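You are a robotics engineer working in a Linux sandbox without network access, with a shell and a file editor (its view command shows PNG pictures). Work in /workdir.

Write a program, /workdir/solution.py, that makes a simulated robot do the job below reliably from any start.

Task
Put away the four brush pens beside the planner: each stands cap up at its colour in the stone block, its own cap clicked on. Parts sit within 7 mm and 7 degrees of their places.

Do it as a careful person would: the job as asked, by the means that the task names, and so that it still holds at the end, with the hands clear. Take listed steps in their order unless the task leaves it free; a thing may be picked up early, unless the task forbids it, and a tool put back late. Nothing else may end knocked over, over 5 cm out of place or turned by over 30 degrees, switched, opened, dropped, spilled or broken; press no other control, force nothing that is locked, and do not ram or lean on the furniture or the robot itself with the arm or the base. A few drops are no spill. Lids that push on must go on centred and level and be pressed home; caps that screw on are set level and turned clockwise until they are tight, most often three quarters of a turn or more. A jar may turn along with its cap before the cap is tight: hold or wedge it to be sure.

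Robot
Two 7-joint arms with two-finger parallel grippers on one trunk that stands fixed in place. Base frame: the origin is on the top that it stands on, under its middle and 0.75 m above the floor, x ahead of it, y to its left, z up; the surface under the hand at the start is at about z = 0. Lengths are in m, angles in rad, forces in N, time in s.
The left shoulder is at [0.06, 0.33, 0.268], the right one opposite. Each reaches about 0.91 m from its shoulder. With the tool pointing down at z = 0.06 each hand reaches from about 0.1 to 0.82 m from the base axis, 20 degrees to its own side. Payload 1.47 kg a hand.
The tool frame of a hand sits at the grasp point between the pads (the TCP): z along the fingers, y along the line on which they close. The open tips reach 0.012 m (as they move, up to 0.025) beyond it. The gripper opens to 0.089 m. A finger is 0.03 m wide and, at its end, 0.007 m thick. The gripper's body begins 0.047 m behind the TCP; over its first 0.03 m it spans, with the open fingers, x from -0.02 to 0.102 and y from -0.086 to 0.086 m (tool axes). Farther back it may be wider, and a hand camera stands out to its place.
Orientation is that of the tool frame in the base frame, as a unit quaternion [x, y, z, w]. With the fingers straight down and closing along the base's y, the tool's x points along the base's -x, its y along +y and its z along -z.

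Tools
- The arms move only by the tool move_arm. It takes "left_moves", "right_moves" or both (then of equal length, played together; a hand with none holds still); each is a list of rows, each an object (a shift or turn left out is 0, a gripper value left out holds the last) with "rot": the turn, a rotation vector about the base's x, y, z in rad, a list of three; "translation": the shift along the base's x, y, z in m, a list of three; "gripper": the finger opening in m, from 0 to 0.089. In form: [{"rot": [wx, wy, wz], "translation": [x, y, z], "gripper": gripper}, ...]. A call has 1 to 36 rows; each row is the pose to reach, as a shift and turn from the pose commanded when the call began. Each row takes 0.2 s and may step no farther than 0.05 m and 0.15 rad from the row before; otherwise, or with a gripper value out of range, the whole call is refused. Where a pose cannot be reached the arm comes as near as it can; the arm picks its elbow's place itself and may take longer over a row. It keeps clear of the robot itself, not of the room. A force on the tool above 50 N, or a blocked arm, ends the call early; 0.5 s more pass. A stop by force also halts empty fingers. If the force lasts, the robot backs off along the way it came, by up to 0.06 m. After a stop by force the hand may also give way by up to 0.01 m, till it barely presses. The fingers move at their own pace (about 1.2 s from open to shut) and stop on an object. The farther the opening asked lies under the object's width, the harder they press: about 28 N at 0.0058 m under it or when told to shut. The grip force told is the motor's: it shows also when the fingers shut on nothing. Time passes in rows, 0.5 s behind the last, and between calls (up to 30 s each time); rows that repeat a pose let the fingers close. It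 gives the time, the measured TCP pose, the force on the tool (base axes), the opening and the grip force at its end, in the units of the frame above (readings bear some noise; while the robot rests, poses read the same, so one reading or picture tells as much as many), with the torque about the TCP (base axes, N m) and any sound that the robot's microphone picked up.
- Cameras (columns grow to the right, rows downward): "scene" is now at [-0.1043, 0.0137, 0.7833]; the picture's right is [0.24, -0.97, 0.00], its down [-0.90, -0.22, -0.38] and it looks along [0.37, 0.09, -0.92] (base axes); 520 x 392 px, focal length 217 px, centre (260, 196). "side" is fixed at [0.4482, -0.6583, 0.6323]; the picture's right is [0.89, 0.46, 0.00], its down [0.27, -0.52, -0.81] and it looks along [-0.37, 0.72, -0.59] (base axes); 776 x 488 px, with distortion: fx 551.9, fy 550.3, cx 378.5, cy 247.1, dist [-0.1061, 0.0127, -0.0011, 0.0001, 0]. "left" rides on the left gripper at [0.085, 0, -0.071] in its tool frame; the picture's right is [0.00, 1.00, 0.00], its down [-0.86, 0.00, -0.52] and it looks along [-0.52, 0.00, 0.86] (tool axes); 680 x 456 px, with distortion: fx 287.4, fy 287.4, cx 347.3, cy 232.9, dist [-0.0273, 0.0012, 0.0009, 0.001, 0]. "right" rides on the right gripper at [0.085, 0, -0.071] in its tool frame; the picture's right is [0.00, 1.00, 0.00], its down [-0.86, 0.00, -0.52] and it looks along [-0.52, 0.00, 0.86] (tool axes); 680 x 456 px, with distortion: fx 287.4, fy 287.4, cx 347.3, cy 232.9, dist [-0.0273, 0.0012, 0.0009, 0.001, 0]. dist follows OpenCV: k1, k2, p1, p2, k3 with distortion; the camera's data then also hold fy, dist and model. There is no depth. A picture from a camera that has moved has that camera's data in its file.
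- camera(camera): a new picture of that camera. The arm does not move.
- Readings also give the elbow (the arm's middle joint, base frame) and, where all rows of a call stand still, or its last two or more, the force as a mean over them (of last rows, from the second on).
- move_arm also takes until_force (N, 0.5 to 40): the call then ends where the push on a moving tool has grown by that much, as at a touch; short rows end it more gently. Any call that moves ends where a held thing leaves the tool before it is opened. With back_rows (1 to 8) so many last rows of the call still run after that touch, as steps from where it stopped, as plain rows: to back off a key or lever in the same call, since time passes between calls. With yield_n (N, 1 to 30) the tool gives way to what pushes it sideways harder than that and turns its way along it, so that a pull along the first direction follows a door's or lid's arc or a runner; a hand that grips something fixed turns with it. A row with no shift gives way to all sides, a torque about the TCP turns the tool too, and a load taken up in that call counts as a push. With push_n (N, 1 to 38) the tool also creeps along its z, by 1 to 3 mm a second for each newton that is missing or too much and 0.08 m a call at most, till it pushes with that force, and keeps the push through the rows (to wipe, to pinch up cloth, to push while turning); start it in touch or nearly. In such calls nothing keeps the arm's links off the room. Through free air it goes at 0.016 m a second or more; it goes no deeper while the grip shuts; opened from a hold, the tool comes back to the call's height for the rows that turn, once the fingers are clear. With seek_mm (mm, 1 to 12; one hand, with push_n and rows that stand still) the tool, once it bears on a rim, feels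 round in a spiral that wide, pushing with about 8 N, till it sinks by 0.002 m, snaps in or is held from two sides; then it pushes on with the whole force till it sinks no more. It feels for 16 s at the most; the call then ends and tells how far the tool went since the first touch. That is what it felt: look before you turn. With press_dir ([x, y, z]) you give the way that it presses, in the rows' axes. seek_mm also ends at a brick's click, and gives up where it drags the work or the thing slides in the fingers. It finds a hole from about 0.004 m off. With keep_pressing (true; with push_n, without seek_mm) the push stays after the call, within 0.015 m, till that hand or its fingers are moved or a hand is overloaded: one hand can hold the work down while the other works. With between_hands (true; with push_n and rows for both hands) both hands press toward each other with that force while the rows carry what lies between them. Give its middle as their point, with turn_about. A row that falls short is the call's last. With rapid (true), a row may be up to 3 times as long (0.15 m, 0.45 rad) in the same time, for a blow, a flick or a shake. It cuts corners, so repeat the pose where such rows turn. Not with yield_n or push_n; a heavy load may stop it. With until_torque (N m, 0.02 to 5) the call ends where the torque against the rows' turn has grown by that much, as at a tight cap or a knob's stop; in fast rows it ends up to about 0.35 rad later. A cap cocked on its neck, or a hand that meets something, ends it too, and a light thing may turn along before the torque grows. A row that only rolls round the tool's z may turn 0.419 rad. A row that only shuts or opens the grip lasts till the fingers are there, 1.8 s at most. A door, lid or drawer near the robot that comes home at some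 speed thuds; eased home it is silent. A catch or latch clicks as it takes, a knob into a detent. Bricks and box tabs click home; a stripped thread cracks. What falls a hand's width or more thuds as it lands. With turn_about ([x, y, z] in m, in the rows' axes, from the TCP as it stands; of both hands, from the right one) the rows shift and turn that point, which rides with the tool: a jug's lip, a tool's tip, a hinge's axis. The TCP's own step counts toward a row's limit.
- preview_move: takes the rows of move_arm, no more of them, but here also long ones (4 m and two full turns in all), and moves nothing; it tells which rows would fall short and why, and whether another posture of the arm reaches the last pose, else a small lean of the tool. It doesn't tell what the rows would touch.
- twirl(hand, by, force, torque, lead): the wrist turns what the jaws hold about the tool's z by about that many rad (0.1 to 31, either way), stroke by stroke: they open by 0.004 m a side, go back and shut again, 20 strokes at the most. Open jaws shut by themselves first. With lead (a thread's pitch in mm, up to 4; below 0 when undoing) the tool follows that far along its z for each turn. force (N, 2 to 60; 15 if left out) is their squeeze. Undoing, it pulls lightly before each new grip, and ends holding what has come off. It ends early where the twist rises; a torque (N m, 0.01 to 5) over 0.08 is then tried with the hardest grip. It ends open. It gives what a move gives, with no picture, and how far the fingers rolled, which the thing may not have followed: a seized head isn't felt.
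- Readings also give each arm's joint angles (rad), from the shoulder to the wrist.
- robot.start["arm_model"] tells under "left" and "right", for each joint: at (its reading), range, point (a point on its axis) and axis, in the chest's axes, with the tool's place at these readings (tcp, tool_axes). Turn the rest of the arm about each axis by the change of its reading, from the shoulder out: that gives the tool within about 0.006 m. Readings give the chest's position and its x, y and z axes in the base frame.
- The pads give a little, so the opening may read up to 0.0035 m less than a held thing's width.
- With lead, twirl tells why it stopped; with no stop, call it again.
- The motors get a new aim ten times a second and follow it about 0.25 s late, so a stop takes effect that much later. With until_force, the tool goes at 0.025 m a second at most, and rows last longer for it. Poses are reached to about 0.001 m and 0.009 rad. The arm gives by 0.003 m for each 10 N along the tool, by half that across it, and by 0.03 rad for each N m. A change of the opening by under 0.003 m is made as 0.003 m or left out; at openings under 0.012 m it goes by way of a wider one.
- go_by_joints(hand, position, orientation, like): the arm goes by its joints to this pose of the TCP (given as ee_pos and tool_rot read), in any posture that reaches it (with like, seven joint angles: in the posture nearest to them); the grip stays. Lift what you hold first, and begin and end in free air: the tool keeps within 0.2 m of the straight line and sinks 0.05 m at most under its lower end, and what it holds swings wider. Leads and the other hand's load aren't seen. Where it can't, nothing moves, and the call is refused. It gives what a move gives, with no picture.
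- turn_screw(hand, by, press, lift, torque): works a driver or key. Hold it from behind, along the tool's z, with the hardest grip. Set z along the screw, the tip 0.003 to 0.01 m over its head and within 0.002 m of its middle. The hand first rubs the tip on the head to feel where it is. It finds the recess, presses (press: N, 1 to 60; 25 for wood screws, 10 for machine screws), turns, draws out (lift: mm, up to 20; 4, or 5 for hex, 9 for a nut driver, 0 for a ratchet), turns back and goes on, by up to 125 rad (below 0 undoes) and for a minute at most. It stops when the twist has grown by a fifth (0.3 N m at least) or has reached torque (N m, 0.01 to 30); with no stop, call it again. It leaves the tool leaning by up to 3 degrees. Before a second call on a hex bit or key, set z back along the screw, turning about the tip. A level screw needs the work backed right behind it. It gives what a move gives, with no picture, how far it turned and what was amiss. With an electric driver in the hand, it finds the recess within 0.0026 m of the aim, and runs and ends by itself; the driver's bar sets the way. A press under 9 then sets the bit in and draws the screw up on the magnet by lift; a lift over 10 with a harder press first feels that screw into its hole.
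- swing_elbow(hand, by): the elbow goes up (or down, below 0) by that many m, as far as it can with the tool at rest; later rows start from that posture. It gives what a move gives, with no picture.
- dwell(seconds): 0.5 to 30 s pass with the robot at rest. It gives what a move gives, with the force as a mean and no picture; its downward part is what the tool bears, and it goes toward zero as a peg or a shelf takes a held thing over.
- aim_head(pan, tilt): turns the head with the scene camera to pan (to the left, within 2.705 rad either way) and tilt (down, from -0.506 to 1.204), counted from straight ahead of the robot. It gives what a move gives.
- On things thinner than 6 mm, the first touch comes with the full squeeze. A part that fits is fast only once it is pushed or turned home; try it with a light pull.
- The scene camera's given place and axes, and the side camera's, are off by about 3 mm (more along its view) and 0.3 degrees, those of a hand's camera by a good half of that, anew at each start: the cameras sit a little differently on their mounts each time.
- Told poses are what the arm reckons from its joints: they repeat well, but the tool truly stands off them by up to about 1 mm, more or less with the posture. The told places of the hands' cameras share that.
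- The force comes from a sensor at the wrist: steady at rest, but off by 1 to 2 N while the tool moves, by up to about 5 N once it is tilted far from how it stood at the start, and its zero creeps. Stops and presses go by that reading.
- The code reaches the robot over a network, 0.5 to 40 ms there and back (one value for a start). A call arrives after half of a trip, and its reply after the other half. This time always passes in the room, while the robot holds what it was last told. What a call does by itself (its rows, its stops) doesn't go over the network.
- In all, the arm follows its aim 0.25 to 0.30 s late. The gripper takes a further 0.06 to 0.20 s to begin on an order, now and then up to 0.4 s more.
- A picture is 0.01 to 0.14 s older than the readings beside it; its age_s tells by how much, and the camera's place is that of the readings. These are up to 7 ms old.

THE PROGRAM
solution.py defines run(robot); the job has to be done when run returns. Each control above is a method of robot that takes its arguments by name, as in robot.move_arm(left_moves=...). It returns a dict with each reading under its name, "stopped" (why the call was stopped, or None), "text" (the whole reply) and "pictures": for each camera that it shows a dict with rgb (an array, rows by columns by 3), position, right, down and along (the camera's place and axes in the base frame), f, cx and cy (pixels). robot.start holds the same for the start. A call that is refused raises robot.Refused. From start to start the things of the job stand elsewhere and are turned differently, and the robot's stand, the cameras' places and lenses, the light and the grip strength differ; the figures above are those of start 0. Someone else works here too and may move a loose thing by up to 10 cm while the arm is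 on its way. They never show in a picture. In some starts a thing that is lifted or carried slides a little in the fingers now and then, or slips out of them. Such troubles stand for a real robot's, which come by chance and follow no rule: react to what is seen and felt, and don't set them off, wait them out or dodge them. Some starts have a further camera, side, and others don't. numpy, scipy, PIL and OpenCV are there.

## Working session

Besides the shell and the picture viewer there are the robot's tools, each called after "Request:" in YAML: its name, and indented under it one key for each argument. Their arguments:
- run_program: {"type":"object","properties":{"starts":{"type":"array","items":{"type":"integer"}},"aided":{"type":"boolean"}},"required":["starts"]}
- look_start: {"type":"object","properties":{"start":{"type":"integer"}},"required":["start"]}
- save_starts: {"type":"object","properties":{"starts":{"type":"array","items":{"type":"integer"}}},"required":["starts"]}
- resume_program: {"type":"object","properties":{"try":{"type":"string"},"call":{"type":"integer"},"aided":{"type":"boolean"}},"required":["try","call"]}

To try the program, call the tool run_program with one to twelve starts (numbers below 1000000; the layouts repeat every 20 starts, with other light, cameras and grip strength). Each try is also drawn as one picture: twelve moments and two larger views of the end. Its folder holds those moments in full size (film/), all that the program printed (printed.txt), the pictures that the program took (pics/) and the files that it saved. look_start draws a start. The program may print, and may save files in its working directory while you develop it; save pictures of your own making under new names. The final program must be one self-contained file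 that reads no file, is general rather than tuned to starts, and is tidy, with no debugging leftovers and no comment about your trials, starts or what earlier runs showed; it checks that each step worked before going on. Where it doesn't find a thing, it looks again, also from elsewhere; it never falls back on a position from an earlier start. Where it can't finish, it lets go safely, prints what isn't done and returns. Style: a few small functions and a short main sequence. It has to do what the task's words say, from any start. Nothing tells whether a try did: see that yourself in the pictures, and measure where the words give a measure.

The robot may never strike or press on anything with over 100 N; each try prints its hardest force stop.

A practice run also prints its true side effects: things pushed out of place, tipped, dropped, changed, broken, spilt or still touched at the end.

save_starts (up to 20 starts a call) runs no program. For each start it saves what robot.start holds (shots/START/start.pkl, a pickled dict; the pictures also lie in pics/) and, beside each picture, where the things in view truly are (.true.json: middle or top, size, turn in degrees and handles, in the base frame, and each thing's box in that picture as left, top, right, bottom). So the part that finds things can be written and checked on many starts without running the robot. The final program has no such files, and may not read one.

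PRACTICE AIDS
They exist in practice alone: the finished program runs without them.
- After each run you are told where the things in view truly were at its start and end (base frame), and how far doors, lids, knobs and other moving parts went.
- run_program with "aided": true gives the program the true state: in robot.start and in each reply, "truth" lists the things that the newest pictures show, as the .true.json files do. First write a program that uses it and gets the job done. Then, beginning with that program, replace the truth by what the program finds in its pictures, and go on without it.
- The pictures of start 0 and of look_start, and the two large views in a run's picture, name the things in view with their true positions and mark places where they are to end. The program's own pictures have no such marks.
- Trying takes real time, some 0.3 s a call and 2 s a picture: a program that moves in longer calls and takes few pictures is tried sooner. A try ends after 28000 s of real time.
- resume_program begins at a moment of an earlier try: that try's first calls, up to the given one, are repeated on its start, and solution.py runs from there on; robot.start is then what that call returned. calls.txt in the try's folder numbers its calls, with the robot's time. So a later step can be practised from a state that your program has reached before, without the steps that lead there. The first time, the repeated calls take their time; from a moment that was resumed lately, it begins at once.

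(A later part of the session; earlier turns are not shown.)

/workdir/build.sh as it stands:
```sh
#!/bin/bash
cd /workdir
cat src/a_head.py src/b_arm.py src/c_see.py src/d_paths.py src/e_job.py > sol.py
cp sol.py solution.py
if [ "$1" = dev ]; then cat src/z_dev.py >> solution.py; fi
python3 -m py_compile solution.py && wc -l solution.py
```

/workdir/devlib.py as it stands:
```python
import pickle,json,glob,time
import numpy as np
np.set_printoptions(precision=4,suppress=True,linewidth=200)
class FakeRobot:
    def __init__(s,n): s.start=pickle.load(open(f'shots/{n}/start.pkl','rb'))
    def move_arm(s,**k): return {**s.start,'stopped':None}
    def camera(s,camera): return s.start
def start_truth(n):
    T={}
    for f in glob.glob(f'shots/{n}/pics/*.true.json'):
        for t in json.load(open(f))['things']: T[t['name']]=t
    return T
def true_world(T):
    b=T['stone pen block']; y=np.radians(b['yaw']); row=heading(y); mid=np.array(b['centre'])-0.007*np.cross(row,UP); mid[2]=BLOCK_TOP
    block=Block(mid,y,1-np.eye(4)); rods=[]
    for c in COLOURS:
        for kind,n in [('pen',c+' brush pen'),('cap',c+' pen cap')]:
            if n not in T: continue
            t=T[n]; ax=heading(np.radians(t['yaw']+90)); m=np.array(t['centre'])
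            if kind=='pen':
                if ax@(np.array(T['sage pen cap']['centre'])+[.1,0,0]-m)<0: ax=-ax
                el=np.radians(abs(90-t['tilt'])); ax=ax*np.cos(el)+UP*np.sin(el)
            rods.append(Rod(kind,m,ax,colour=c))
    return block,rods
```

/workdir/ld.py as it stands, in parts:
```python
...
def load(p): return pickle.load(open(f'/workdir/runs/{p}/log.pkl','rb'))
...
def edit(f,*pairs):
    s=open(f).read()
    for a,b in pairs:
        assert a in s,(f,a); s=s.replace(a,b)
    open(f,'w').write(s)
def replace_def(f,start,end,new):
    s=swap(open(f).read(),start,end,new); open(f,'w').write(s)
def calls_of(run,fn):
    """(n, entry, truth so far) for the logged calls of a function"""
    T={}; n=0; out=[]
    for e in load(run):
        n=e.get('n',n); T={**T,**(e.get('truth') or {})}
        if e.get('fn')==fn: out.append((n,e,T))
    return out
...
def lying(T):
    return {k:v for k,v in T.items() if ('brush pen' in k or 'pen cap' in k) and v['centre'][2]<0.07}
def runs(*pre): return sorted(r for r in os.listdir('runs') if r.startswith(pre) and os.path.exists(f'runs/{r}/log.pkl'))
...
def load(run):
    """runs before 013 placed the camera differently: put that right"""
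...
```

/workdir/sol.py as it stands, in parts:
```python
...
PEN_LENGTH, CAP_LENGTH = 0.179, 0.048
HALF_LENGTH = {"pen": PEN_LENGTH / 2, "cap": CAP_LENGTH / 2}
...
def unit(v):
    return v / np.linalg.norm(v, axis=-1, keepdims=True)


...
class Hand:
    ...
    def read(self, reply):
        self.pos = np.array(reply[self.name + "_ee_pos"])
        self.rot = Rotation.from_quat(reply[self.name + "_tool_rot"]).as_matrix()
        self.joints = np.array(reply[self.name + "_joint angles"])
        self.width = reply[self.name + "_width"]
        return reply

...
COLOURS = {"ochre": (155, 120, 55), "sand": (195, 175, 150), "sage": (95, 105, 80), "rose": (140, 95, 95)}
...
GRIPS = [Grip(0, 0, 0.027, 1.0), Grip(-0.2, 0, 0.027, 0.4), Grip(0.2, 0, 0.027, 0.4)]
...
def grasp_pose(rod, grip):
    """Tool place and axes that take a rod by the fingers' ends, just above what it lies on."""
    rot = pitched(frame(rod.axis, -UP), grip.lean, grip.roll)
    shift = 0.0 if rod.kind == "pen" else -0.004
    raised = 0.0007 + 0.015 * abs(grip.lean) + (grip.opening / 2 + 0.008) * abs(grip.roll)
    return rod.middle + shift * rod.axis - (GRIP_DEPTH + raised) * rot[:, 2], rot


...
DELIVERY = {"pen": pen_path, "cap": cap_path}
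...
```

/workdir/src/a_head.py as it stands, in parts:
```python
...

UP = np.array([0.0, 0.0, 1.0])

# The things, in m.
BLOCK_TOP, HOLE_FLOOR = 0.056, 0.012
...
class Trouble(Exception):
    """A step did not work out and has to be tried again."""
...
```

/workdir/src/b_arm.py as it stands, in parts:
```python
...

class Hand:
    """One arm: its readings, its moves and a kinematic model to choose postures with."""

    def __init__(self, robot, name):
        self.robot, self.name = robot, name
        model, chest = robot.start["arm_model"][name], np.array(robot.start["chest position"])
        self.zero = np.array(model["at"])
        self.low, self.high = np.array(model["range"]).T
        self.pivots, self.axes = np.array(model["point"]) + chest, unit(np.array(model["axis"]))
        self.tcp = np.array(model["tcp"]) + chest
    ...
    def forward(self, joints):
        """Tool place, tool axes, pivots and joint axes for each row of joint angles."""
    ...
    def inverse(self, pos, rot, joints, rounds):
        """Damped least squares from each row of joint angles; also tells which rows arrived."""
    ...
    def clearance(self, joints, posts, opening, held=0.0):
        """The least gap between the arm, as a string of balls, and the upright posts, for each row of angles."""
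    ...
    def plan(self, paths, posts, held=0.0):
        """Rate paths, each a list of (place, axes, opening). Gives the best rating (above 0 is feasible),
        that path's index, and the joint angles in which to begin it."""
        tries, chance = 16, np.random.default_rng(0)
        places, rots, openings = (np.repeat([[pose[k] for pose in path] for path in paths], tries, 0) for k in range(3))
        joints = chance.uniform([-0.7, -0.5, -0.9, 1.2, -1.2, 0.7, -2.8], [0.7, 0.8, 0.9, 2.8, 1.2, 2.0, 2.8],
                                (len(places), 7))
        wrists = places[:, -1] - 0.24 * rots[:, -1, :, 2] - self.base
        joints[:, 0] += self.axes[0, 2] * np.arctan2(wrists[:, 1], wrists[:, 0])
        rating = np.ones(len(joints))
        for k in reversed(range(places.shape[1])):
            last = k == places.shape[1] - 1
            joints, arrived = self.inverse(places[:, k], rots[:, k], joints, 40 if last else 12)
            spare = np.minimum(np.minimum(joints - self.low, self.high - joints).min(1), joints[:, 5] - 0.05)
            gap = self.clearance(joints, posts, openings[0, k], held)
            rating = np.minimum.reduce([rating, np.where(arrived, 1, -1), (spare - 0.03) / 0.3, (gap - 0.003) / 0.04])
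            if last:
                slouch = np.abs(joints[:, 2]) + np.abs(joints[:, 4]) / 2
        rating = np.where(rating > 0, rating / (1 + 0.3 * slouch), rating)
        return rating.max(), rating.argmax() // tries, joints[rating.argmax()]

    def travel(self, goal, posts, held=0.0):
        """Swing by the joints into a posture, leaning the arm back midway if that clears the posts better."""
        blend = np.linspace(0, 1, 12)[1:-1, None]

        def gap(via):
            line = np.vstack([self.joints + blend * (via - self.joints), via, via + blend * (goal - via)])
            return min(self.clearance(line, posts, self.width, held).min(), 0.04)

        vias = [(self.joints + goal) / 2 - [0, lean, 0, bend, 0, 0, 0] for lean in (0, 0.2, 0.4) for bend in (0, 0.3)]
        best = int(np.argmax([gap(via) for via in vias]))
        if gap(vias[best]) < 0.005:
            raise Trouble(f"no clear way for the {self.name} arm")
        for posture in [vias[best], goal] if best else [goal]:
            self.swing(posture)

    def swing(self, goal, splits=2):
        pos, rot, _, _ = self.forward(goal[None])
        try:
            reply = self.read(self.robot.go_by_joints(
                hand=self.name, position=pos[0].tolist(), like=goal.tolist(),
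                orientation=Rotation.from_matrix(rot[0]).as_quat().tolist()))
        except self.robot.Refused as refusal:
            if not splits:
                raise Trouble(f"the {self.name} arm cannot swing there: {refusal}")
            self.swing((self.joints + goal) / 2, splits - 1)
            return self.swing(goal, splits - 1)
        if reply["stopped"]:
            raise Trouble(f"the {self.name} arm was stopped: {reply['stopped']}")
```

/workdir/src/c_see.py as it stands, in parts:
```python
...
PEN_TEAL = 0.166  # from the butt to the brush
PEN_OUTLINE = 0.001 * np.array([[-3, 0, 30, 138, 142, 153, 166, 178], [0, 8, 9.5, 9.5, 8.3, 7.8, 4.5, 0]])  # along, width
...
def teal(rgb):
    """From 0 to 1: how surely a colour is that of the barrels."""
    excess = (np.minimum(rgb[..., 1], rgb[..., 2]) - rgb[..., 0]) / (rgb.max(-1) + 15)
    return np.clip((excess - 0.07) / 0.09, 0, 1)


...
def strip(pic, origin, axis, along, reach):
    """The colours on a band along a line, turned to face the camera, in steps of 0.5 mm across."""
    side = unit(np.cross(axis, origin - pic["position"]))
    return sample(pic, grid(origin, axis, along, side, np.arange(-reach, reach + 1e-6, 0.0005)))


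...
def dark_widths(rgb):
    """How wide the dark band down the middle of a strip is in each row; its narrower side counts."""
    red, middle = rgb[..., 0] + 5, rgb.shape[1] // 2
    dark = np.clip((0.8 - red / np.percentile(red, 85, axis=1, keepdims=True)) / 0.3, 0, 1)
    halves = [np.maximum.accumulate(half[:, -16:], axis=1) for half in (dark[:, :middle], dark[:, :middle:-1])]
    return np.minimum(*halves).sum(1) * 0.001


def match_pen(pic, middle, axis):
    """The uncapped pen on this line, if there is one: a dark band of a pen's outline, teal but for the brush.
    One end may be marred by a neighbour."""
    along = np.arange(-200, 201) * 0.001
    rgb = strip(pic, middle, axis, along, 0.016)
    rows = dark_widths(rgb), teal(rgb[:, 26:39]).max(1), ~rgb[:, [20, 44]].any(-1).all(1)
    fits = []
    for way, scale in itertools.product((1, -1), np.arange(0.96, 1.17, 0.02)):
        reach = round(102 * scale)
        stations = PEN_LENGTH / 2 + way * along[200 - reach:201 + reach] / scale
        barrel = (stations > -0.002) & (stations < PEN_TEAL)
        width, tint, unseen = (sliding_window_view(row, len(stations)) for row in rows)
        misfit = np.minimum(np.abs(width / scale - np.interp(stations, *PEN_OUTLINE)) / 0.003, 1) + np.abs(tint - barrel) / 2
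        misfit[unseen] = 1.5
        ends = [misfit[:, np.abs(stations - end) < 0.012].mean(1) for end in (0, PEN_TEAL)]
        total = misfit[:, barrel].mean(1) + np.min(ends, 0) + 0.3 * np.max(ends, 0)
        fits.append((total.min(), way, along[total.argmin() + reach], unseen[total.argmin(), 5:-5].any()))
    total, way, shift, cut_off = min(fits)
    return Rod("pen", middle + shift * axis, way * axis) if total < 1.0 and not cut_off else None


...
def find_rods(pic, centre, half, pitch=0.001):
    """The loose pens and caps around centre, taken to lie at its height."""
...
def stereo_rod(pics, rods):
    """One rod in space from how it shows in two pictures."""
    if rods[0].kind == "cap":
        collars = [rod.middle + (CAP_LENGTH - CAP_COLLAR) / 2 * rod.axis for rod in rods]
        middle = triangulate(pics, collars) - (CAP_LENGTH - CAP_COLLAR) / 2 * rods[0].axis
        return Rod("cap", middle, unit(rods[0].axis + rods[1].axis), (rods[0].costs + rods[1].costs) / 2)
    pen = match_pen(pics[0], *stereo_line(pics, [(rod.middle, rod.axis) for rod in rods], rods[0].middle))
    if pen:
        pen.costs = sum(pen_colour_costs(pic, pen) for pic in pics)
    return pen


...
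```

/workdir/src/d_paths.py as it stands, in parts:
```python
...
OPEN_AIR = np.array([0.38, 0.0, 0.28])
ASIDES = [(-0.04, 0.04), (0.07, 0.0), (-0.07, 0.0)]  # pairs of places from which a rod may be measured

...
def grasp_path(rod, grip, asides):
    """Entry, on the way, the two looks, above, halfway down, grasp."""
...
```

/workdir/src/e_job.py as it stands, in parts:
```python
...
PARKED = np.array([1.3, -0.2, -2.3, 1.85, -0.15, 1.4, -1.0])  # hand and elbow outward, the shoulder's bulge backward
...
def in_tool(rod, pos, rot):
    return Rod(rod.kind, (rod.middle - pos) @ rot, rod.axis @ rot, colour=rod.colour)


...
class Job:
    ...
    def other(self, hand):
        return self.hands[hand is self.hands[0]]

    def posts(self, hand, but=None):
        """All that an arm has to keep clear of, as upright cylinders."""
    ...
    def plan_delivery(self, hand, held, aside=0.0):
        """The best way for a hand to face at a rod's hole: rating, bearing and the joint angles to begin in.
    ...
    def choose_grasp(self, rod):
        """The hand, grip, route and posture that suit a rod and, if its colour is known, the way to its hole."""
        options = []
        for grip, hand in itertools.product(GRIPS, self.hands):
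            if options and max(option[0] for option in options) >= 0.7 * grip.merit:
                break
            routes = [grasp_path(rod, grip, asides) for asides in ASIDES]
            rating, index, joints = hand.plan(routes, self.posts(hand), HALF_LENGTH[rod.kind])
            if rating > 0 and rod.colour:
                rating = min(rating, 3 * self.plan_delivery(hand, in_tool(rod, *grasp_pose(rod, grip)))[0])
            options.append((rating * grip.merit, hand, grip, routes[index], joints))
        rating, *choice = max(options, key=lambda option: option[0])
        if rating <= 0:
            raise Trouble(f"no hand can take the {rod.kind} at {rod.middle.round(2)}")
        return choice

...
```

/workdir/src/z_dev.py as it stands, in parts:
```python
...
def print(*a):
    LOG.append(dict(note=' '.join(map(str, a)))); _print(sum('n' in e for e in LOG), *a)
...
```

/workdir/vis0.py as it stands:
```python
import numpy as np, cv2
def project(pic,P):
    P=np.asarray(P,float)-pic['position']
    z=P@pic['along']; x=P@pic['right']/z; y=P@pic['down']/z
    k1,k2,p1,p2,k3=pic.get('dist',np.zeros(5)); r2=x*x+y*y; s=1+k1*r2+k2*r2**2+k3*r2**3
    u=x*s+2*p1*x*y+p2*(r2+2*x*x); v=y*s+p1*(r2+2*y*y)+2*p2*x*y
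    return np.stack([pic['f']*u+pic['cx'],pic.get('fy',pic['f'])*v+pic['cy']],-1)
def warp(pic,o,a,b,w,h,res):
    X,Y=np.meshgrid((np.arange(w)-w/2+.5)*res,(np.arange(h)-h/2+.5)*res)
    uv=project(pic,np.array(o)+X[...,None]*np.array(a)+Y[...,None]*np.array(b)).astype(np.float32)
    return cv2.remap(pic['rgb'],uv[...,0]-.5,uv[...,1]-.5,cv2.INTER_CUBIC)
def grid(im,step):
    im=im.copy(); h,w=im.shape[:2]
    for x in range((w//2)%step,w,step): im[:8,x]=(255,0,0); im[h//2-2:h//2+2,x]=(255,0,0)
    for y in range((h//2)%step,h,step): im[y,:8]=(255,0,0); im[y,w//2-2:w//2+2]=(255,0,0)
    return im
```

View /workdir/v/a.png

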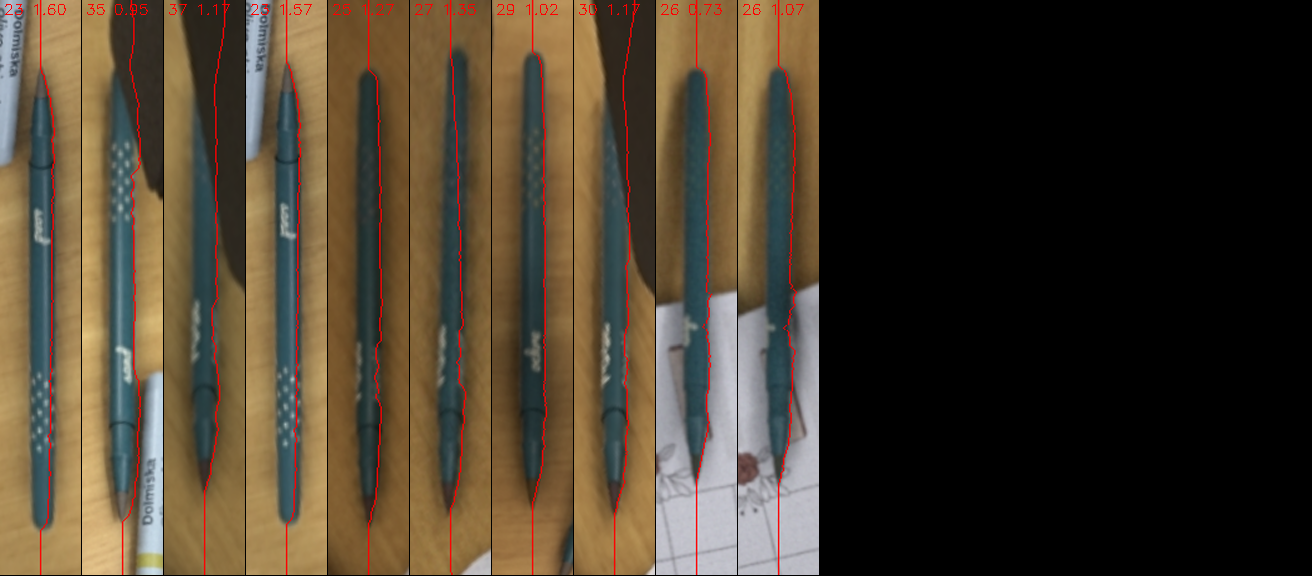

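```bash
cd /workdir; cat > t.py <<'E'
exec(open('ld.py').read())
from multiprocessing import Pool
np.set_printoptions(precision=2, suppress=True, linewidth=200)
src=open('src/c_see.py').read()
REC=[]
_mp=match_pen
def match_pen(pic,m,a): REC.append((pic,m,a)); return _mp(pic,m,a)
def one(r):
    out=[]
    for n,e,T in calls_of(r,'find_rods'):
        if r=='017_start26' and n>205: break
        if r in('016_start20','016_start25','017_start29') and n>300: break
        REC.clear(); find_rods(*e['args'])
        pens=[(np.array(v['centre']),k) for k,v in lying(T).items() if 'brush' in k]
        for pic,m,a in REC:
            rgb=strip(pic,m,a,np.arange(-200,201)*0.001,0.016)
            # true pen on this line: position along the line as seen
            best=None
            for p,k in pens:
                c=pic['position']; q=c+(p-c)*(m[2]-c[2])/(p[2]-c[2])
                off=np.linalg.norm(np.cross(q-m,a)); al=(q-m)@a
                if off<0.006 and abs(al)<0.1: best=(al,k)
            out.append((r,n,e['args'][2]>0.5,rgb.astype(np.float16),best))
    return out
if __name__=='__main__':
    with Pool(2) as p: R=sum(p.map(one,runs('013','014','016','017')),[])
    pickle.dump(R,open('strips.pkl','wb')); print(len(R))
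E
python3 t.py; cat > t2.py <<'E'
exec(open('ld.py').read())
np.set_printoptions(precision=2, suppress=True, linewidth=200)
R=pickle.load(open('strips.pkl','rb'))
def widths(rgb,hi,span):
    red, middle = rgb[..., 0] + 5, rgb.shape[1] // 2
    dark = np.clip((hi - red / np.percentile(red, 85, axis=1, keepdims=True)) / span, 0, 1)
    halves = [np.maximum.accumulate(half[:, -16:], axis=1) for half in (dark[:, :middle], dark[:, :middle:-1])]
    return np.minimum(*halves).sum(1) * 0.001
def score(rgb,hi,span):
    along = np.arange(-200, 201) * 0.001
    rows = widths(rgb,hi,span), teal(rgb[:, 26:39]).max(1), ~rgb[:, [20, 44]].any(-1).all(1)
    fits = []
    for way, scale in itertools.product((1, -1), np.arange(0.96, 1.17, 0.02)):
        reach = round(102 * scale)
        stations = PEN_LENGTH / 2 + way * along[200 - reach:201 + reach] / scale
        barrel = (stations > -0.002) & (stations < PEN_TEAL)
        width, tint, unseen = (sliding_window_view(row, len(stations)) for row in rows)
        misfit = np.minimum(np.abs(width / scale - np.interp(stations, *PEN_OUTLINE)) / 0.003, 1) + np.abs(tint - barrel) / 2
        misfit[unseen] = 1.5
        ends = [misfit[:, np.abs(stations - end) < 0.012].mean(1) for end in (0, PEN_TEAL)]
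        total = misfit[:, barrel].mean(1) + np.min(ends, 0) + 0.3 * np.max(ends, 0)
        fits.append((total.min(), way, along[total.argmin() + reach], unseen[total.argmin(), 5:-5].any()))
    b=min(fits); other=min(f[0] for f in fits if f[1]!=b[1])
    return (*b,other)
if __name__=='__main__':
  for hi,span in [(0.8,0.3),(0.72,0.3),(0.65,0.3),(0.6,0.2)]:
    S=[(score(x[3].astype(np.float32),hi,span),x) for x in R]
    for far in (False,True):
        g=np.array([(s[0],(s[2]-x[4][0])*1e3,s[4]-s[0]) for s,x in S if x[4] and not s[3] and x[2]==far]); b=np.sort([s[0] for s,x in S if not x[4] and not s[3] and x[2]==far])
        print(hi,span,'far' if far else 'near',len(g),np.percentile(g[:,0],[50,90,95,98]),'>1:',(g[:,0]>1).sum(),'|err|',np.percentile(np.abs(g[g[:,0]<1,1]),[50,90,99]),'margin',np.percentile(g[g[:,0]<1,2],[1,5,50]),'bad',b[:10])
E
python3 t2.py
```

```text
1743
0.8 0.3 near 781 [0.45 0.78 0.94 1.29] >1: 33 |err| [ 1.41  7.29 12.07] margin [0.05 0.23 0.5 ] bad [1.51 1.84 1.85 1.86 1.87 2.   2.05]
0.8 0.3 far 221 [0.58 0.95 1.05 1.37] >1: 15 |err| [ 2.76  5.36 13.01] margin [0.08 0.23 0.5 ] bad [0.95 1.08 1.1  1.17 1.23 1.38 1.43 1.45 1.45 1.45]
0.72 0.3 near 781 [0.53 0.78 0.93 1.18] >1: 29 |err| [1.24 6.71 9.37] margin [0.08 0.17 0.4 ] bad [1.47 1.8  1.81 1.85 1.85 2.   2.08]
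0.72 0.3 far 221 [0.75 1.09 1.19 1.3 ] >1: 32 |err| [1.79 4.88 8.15] margin [0.16 0.26 0.46] bad [0.95 1.09 1.14 1.33 1.34 1.34 1.35 1.36 1.36 1.36]
0.65 0.3 near 789 [0.76 1.06 1.15 1.39] >1: 104 |err| [1.43 4.86 7.76] margin [0.11 0.14 0.29] bad [1.47 1.74 1.77 1.8  1.82 2.02 2.07]
0.65 0.3 far 221 [1.25 1.5  1.52 1.57] >1: 174 |err| [2.37 5.04 8.98] margin [0.23 0.29 0.48] bad [1.07 1.12 1.25 1.26 1.3  1.31 1.31 1.36 1.43 1.44]
0.6 0.2 near 789 [0.69 0.97 1.1  1.41] >1: 69 |err| [1.37 4.54 7.71] margin [0.08 0.15 0.3 ] bad [1.47 1.75 1.78 1.84 1.86 2.02 2.08]
0.6 0.2 far 221 [1.1  1.41 1.48 1.51] >1: 139 |err| [1.89 4.99 7.39] margin [0.2  0.28 0.44] bad [1.05 1.11 1.18 1.28 1.29 1.31 1.31 1.32 1.35 1.41]
```

```bash
cd /workdir; cp -r src src_v2; python3 - <<'E'
exec(open('ld.py').read())
edit('src/c_see.py',('(0.8 - red / np.percentile','(0.76 - red / np.percentile'),('if total < 1.0 and not cut_off','if total < 1.25 and not cut_off'),
('''    """One rod in space from how it shows in two pictures."""
''','''    """One rod in space from how it shows in two pictures, if they agree."""
    if rods[0].axis @ rods[1].axis < 0.8:
        return None
'''))
edit('src/a_head.py',('UP = np.array([0.0, 0.0, 1.0])\n','UP = np.array([0.0, 0.0, 1.0])\nCHANCE = np.random.default_rng(0)  # so that a second attempt differs from the first\n'))
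edit('src/b_arm.py',('''        tries, chance = 16, np.random.default_rng(0)
''','''        tries = 16
'''),('joints = chance.uniform(','joints = CHANCE.uniform('),
('''            spare = np.minimum(np.minimum(joints - self.low''','''            if last:
                joints = upright_shoulder(joints)
                slouch = np.abs(joints[:, 2]) + np.abs(joints[:, 4]) / 2
            spare = np.minimum(np.minimum(joints - self.low'''),
('''            if last:
                slouch = np.abs(joints[:, 2]) + np.abs(joints[:, 4]) / 2
        rating = np.where''','''        rating = np.where'''),
('''class Hand:
''','''def upright_shoulder(joints):
    """The same postures, with the shoulder turned half round in those whose upper arm is twisted over."""
    twin = joints * [1, -1, 1, 1, 1, 1, 1] - np.sign(joints) * [np.pi, 0, np.pi, 0, 0, 0, 0]
    return np.where(np.abs(joints[:, 2:3]) > np.pi / 2, twin, joints)


class Hand:
'''))
s=open('src/b_arm.py').read(); s=s[:s.index('    def travel(')]
s+='''    def travel(self, goal, posts, held=0.0):
        """Swing by the joints into a posture, in stages or higher up if that way is clearer or the other is refused."""
        def gap(via):
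            line = np.vstack([np.linspace(self.joints, via, 12), np.linspace(via, goal, 12)])[1:-1]
            lowest = self.forward(line)[0][:, 2].min()
            return min(self.clearance(line, posts, self.width, held).min(), lowest - 0.15, 0.04)

        for stage in range(5):
            between = self.joints + np.array([[0.5], [0.25]]) * (goal - self.joints)
            pos, rot, _, _ = self.forward(between)
            vias = np.vstack([between, *(self.inverse(pos + lift * UP, rot, between, 12)[0] for lift in (0.08, 0.16))])
            gaps = np.array([gap(via) for via in vias])
            if gaps[0] >= max(gaps.max() - 0.01 * stage, 0.005) and self.swing(goal):
                return
            if not any(self.swing(vias[k]) for k in np.argsort(-gaps, kind="stable") if gaps[k] >= 0.005):
                break
        raise Trouble(f"no clear way for the {self.name} arm")

    def swing(self, goal):
        """One move by the joints; tells whether the robot took it on."""
        pos, rot, _, _ = self.forward(goal[None])
        try:
            reply = self.read(self.robot.go_by_joints(
                hand=self.name, position=pos[0].tolist(), like=goal.tolist(),
                orientation=Rotation.from_matrix(rot[0]).as_quat().tolist()))
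        except self.robot.Refused:
            return False
        if reply["stopped"]:
            raise Trouble(f"the {self.name} arm was stopped: {reply['stopped']}")
        return True

'''
open('src/b_arm.py','w').write(s)
edit('src/e_job.py',('routes = [grasp_path(rod, grip, asides) for asides in ASIDES]','routes = [grasp_path(rod, grip, asides + CHANCE.uniform(-0.015, 0.015)) for asides in ASIDES]'))
edit('src/d_paths.py',('ASIDES = [(-0.04, 0.04), (0.07, 0.0), (-0.07, 0.0)]','ASIDES = np.array([(-0.04, 0.04), (0.07, 0.0), (-0.07, 0.0)])'))
E
cat feas.py; cat > t.py <<'E'
exec(open('ld.py').read())
np.set_printoptions(precision=2, suppress=True, linewidth=200)
h=Hand(FakeRobot(0),'left')
q=np.array([[-1.83,0.85,2.47,2.41,-0.48,1.48,0.8],[1.2,0.3,-2.0,2,0.3,1,0.5]])
u=upright_shoulder(q); print(u); a=h.forward(q); b=h.forward(u); print(np.abs(a[0]-b[0]).max()*1e3,np.abs(a[1]-b[1]).max())
E
python3 t.py
```

```text
exec(open('ld.py').read())
from multiprocessing import Pool
MODE=sys.argv[1]
def one(n):
    job=Job(FakeRobot(n%20)); job.block,job.loose=true_world(start_truth(n%20)); out=[]; g=np.random.default_rng(n); t=time.process_time()
    d=lambda: g.uniform(0.04,0.1)*heading(g.uniform(0,6.28))
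    if MODE=='block':
        while True:
            b=Block(job.block.middle+d(),job.block.angle+g.uniform(-.3,.3),job.block.costs); P=np.array(posts_of(b))
            pts=np.array([r.middle+s*HALF_LENGTH[r.kind]*r.axis for r in job.loose for s in np.linspace(-1,1,9)])
            if (np.linalg.norm(pts[:,None,:2]-P[:,:2],axis=-1)-P[:,2]).min()>0.005 and np.linalg.norm(P[:,:2],axis=1).min()>0.1 and b.middle[0]<0.27: break
        job.block=b; out.append(str(b.middle[:2].round(2)))
    if MODE=='rods':
        P=np.array(posts_of(job.block))
        for r in job.loose:
            while True:
                m=r.middle+d(); a=Rotation.from_rotvec(UP*g.uniform(-.6,.6)).apply(r.axis); pts=m+np.linspace(-1,1,9)[:,None]*HALF_LENGTH[r.kind]*a
                if (np.linalg.norm(pts[:,None,:2]-P[:,:2],axis=-1)-P[:,2]).min()>0.01: break
            r.middle,r.axis=m,a
    for c in sorted(COLOURS,key=job.crowding):
        for kind in ('pen','cap'):
            rod=job.lying(kind,c); job.loose.remove(rod)
            try: hand,grip,route,j=job.choose_grasp(rod)
            except Trouble:
                rod.colour=None
                try: job.choose_grasp(rod); why='NODELIVERY'
                except Trouble: why='NOGRASP'
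                out.append(f'{c[:3]}-{kind}:{why}{rod.middle[:2].round(2)}{rod.axis[:2].round(1)}'); job.filled.add(c); continue
            r,a,_=job.plan_delivery(hand,in_tool(rod,*grasp_pose(rod,grip)))
            if r<0.1: out.append(f'{c[:3]}-{kind}:{hand.name[0]}{GRIPS.index(grip)} {r:.2f}@{np.degrees(a):.0f}')
            job.filled.add(c)
    return f'{n} '+' '.join(out)+f' ({time.process_time()-t:.0f}s)'
with Pool(2) as p: print('\n'.join(p.map(one,range(20))))
[[ 1.31 -0.85 -0.67  2.41 -0.48  1.48  0.8 ]
 [-1.94 -0.3   1.14  2.    0.3   1.    0.5 ]]
0.07125764333665296 0.00013470528624257017
```

```bash
cd /workdir; cat > feas2.py <<'E'
exec(open('ld.py').read())
from multiprocessing import Pool
def one(n):
    job=Job(FakeRobot(n%20)); job.block,job.loose=true_world(start_truth(n%20)); out=[]; t=time.process_time(); cnt=[0,0,0]
    def swing(self,goal):
        p=self.forward(np.linspace(self.joints,goal,20))[0]; d=unit(p[-1]-p[0]+1e-9)
        dev=np.linalg.norm(np.cross(p-p[0],d),axis=1).max()
        if dev>0.2 or p[:,2].min()<min(p[0,2],p[-1,2])-0.05: cnt[1]+=1; return False
        self.joints=goal.copy(); cnt[0]+=1; return True
    Hand.swing=swing
    def follow(hand,poses):
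        for pos,rot,_ in poses: hand.joints=hand.inverse(pos,rot,hand.joints[None],15)[0][0]
    def travel(hand,j,held=0.0):
        cnt[2]+=1
        try: hand.travel(j,job.posts(hand),held)
        except Trouble as e: out.append(f'NOWAY {hand.name} {hand.joints.round(1)}->{j.round(1)}'); hand.joints=j
    for c in sorted(COLOURS,key=job.crowding):
        for kind in ('pen','cap'):
            rod=job.lying(kind,c); job.loose.remove(rod)
            try: hand,grip,route,j=job.choose_grasp(rod)
            except Trouble: out.append(f'{c}-{kind} NOGRASP'); job.filled.add(c); continue
            o=job.other(hand)
            if np.abs(o.joints-PARKED).max()>0.2: travel(o,PARKED)
            travel(hand,j); follow(hand,route+route[4:5]+route[:1])
            held=in_tool(rod,*grasp_pose(rod,grip))
            r,a,j=job.plan_delivery(hand,held)
            if r<0.1: out.append(f'{c[:3]}-{kind}:{hand.name[0]}{GRIPS.index(grip)} {r:.2f}@{np.degrees(a):.0f}')
            travel(hand,j,HALF_LENGTH[kind]); path=DELIVERY[kind](job.block,held,a,0); follow(hand,path+path[2:3]+path[:1])
            job.filled.add(c)
    for h in job.hands: travel(h,PARKED)
    return f'{n} swings,refused,travels {cnt} '+' '.join(out)+f' ({time.process_time()-t:.0f}s)'
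with Pool(2) as p: print('\n'.join(p.map(one,range(20))))
E
time python3 feas2.py
```

```text
0 swings,refused,travels [30, 6, 22]  (10s)
1 swings,refused,travels [29, 5, 22]  (7s)
2 swings,refused,travels [28, 4, 22]  (6s)
3 swings,refused,travels [26, 4, 22]  (7s)
4 swings,refused,travels [36, 10, 25]  (6s)
5 swings,refused,travels [30, 7, 23]  (5s)
6 swings,refused,travels [28, 5, 23]  (10s)
7 swings,refused,travels [27, 4, 21]  (8s)
8 swings,refused,travels [29, 6, 23]  (6s)
9 swings,refused,travels [27, 5, 22]  (6s)
10 swings,refused,travels [28, 6, 22]  (7s)
11 swings,refused,travels [30, 7, 23]  (6s)
12 swings,refused,travels [22, 2, 20] NOWAY left [-0.  -0.6  0.3  2.4  0.2  1.3 -0.2]->[-2.   1.1  2.4  2.8  0.1  1.2 -1.4] NOWAY right [ 0.6  2.1 -0.2 -0.1  1.3  2.9  1.7]->[ 1.3 -0.2 -2.3  1.8 -0.2  1.4 -1. ] (5s)
13 swings,refused,travels [29, 7, 22]  (6s)
14 swings,refused,travels [26, 4, 22]  (8s)
15 swings,refused,travels [29, 5, 22]  (7s)
16 swings,refused,travels [31, 6, 23]  (8s)
17 swings,refused,travels [29, 6, 23]  (6s)
18 swings,refused,travels [29, 6, 23]  (8s)
19 swings,refused,travels [32, 7, 23]  (6s)
real	1m15.684s
user	2m13.579s
sys	0m5.002s
```

```bash
cd /workdir; cat > t.py <<'E'
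exec(open('ld.py').read())
np.set_printoptions(precision=2, suppress=True, linewidth=200)
job=Job(FakeRobot(12)); job.block,job.loose=true_world(start_truth(12)); print(job.block.middle,[(r.kind,r.colour,r.middle[:2]) for r in job.loose])
h=job.hands[0]; h.joints=np.array([0,-0.6,0.3,2.4,0.2,1.3,-0.2]); goal=np.array([-2,1.1,2.4,2.8,0.1,1.2,-1.4]); posts=job.posts(h)
print(h.forward(np.array([h.joints,goal,PARKED]))[0])
for goal in (goal,upright_shoulder(goal[None])[0]):
  print(goal)
  between = h.joints + np.array([[0.5], [0.25]]) * (goal - h.joints)
  pos, rot, _, _ = h.forward(between)
  vias = np.vstack([between, *(h.inverse(pos + lift * UP, rot, between, 12)[0] for lift in (0.08, 0.16))])
  for via in vias:
    line = np.vstack([np.linspace(h.joints, via, 12), np.linspace(via, goal, 12)])[1:-1]
    print(via,h.forward(via[None])[0][0],h.forward(line)[0][:,2].min().round(3),h.clearance(line,posts,0.01,0.09).min().round(3))
E
python3 t.py
```

```text
[ 0.22 -0.02  0.06] [('pen', 'ochre', array([0.27, 0.32])), ('cap', 'ochre', array([0.2 , 0.19])), ('pen', 'sand', array([0.32, 0.36])), ('cap', 'sand', array([ 0.25, -0.23])), ('pen', 'sage', array([ 0.43, -0.02])), ('cap', 'sage', array([0.33, 0.13])), ('pen', 'rose', array([ 0.37, -0.12])), ('cap', 'rose', array([0.21, 0.27]))]
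[[0.36 0.21 0.28]
 [0.21 0.14 0.25]
 [0.28 0.73 0.22]]
[-2.   1.1  2.4  2.8  0.1  1.2 -1.4]
[-1.    0.25  1.35  2.6   0.15  1.25 -0.8 ] [0.21 0.19 0.07] 0.072 0.01
[-0.5  -0.17  0.82  2.5   0.18  1.27 -0.5 ] [0.3  0.23 0.12] 0.072 0.017
[-1.59  0.43  1.97  2.55  0.08  1.49 -0.61] [0.21 0.19 0.15] 0.105 0.052
[-0.5  -0.36  0.77  2.37  0.23  1.55 -0.59] [0.3  0.23 0.2 ] 0.105 0.035
[-1.71  0.57  2.17  2.43  0.1   1.71 -0.46] [0.21 0.19 0.23] 0.13 0.055
[-0.52 -0.43  0.71  2.19  0.22  1.8  -0.62] [0.3  0.23 0.28] 0.135 0.064
[ 1.14 -1.1  -0.74  2.8   0.1   1.2  -1.4 ]
[ 0.57 -0.85 -0.22  2.6   0.15  1.25 -0.8 ] [0.3  0.19 0.29] 0.252 0.071
[ 0.29 -0.72  0.04  2.5   0.18  1.27 -0.5 ] [0.33 0.2  0.29] 0.254 0.071
[ 0.59 -0.81 -0.2   2.35  0.16  1.45 -0.75] [0.3  0.19 0.37] 0.258 0.071
[ 0.28 -0.69  0.03  2.25  0.16  1.49 -0.47] [0.33 0.2  0.37] 0.26 0.071
[ 0.61 -0.72 -0.2   2.07  0.17  1.64 -0.7 ] [0.3  0.19 0.45] 0.265 0.071
[ 0.28 -0.6   0.02  1.96  0.16  1.69 -0.44] [0.33 0.2  0.45] 0.266 0.072
```

```bash
cd /workdir; python3 - <<'E'
exec(open('ld.py').read())
edit('src/b_arm.py',('''        rating = np.ones(len(joints))
''','''        rating, slouch = np.ones(len(joints)), 0
'''),('''            last = k == places.shape[1] - 1
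            joints, arrived = self.inverse(places[:, k], rots[:, k], joints, 40 if last else 12)
            if last:
                joints = upright_shoulder(joints)
                slouch = np.abs(joints[:, 2]) + np.abs(joints[:, 4]) / 2
''','''            joints, arrived = self.inverse(places[:, k], rots[:, k], joints, 40 if k == places.shape[1] - 1 else 12)
            joints = upright_shoulder(joints)
            slouch = np.maximum(slouch, np.abs(joints[:, 2]) + np.abs(joints[:, 4]) / 2)
'''))
replace_def('src/b_arm.py','        def gap(via):','        raise Trouble(f"no clear way','''        def gap(start, end):
            line = np.linspace(start, end, 12)[1:-1]
            lowest = self.forward(line)[0][:, 2].min()
            return min(self.clearance(line, posts, self.width, held).min(), lowest - 0.15, 0.04)

        for stage in range(7):
            between = self.joints + np.array([[0.5], [0.25]]) * (goal - self.joints)
            pos, rot, _, _ = self.forward(between)
            vias = np.vstack([between, *(self.inverse(pos + lift * UP, rot, between, 12)[0] for lift in (0.08, 0.16))])
            gaps = np.array([[gap(self.joints, via), gap(via, goal)] for via in vias])
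            least = gaps.min(1)
            if least[0] >= max(least.max() - 0.01 * stage, 0.005) and self.swing(goal):
                return
            if not any(self.swing(vias[k]) for k in np.argsort(-least, kind="stable") if gaps[k, 0] >= 0.005):
                break
''')
E
sed -i 's/p.map(one,range(20))/p.map(one,range(40))/; s/    job=Job(FakeRobot(n%20)); job.block/    global CHANCE; CHANCE=np.random.default_rng(n); job=Job(FakeRobot(n%20)); job.block/' feas2.py
python3 - <<'E'
s=open('/workdir/feas2.py').read()
s=s.replace("for pos,rot,_ in poses: hand.joints=hand.inverse(pos,rot,hand.joints[None],15)[0][0]","""for pos,rot,_ in poses:
            p0,r0,_,_=hand.forward(hand.joints[None]); w=Rotation.from_matrix(rot@r0[0].T).as_rotvec()
            for s in (.33,.67,1): hand.joints=hand.inverse(p0[0]+s*(pos-p0[0]),Rotation.from_rotvec(s*w).as_matrix()@r0[0],hand.joints[None],6)[0][0]""")
open('/workdir/feas2.py','w').write(s)
E
time python3 feas2.py | cut -c1-200 | awk '{printf "%s | ", $0} END {print ""}' | sed 's/swings,refused,travels//g'
```

```text
0  [28, 6, 22]  (7s) | 1  [27, 5, 22]  (5s) | 2  [27, 5, 22]  (7s) | 3  [27, 5, 22]  (6s) | 4  [34, 9, 25]  (5s) | 5  [30, 7, 23]  (7s) | 6  [29, 6, 23]  (10s) | 7  [29, 6, 23]  (9s) | 8  [28, 5, 23]  (9s) | 9  [27, 5, 22]  (8s) | 10  [28, 6, 22]  (6s) | 11  [30, 7, 23]  (5s) | 12  [23, 3, 20]  (5s) | 13  [29, 7, 22]  (6s) | 14  [26, 4, 22]  (9s) | 15  [26, 4, 22]  (7s) | 16  [30, 6, 23]  (7s) | 17  [28, 5, 23]  (7s) | 18  [29, 6, 23]  (7s) | 19  [30, 7, 23]  (7s) | 20  [27, 5, 22]  (8s) | 21  [27, 5, 22]  (8s) | 22  [27, 5, 22]  (9s) | 23  [27, 5, 22]  (8s) | 24  [34, 8, 25]  (6s) | 25  [30, 7, 23]  (5s) | 26  [29, 6, 23]  (9s) | 27  [29, 6, 23]  (9s) | 28  [30, 7, 23]  (7s) | 29  [27, 5, 22]  (7s) | 30  [28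, 6, 22]  (6s) | 31  [30, 7, 23]  (6s) | 32  [23, 3, 20]  (7s) | 33  [29, 7, 22]  (7s) | 34  [26, 4, 22]  (10s) | 35  [26, 4, 22]  (8s) | 36  [29, 6, 23]  (9s) | 37  [28, 5, 23]  (8s) | 38  [29, 6, 23]  (8s) | 39  [31, 7, 23]  (5s) | 
real	2m35.395s
user	4m42.027s
sys	0m9.659s
```

```bash
cd /workdir; ./build.sh dev
cat > chk.py <<'E'
# summary of runs from their logs
exec(open('ld.py').read())
for r in runs(*sys.argv[1:]):
    L=load(r); n=max(e.get('n',0) for e in L)
    print(r,n,'refused',sum('refused' in e for e in L),'probes',sum('slip_on' in e.get('stack',[]) and 'until_force' in e.get('kw',{}) for e in L),'penprobes',sum(e.get('stack',[''])[-2:]==['stand','move'] and 'until_force' in e.get('kw',{}) for e in L),[e['note'][14:] for e in L if 'note' in e])
E
python3 chk.py 017 | cut -c1-150
```

```text
1068 solution.py
017_start20 283 refused 0 probes 6 penprobes 8 []
017_start23 269 refused 0 probes 4 penprobes 4 []
017_start25 269 refused 1 probes 5 penprobes 4 []
017_start26 345 refused 1 probes 3 penprobes 6 ['the pen is not where it was.', 'the pen is not where it was.', 'the pen is not where it was.', 'the p
017_start27 273 refused 0 probes 4 penprobes 4 []
017_start28 288 refused 0 probes 12 penprobes 4 []
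017_start29 330 refused 36 probes 5 penprobes 3 ['the left arm cannot swing there: it found no way there; nothing moved.', 'the left arm cannot swing 
017_start30 265 refused 1 probes 4 penprobes 4 []
017_start36 272 refused 2 probes 4 penprobes 5 []
017_start40 290 refused 1 probes 6 penprobes 10 []
017_start41 264 refused 1 probes 4 penprobes 4 []
017_start42 284 refused 1 probes 6 penprobes 7 []
```

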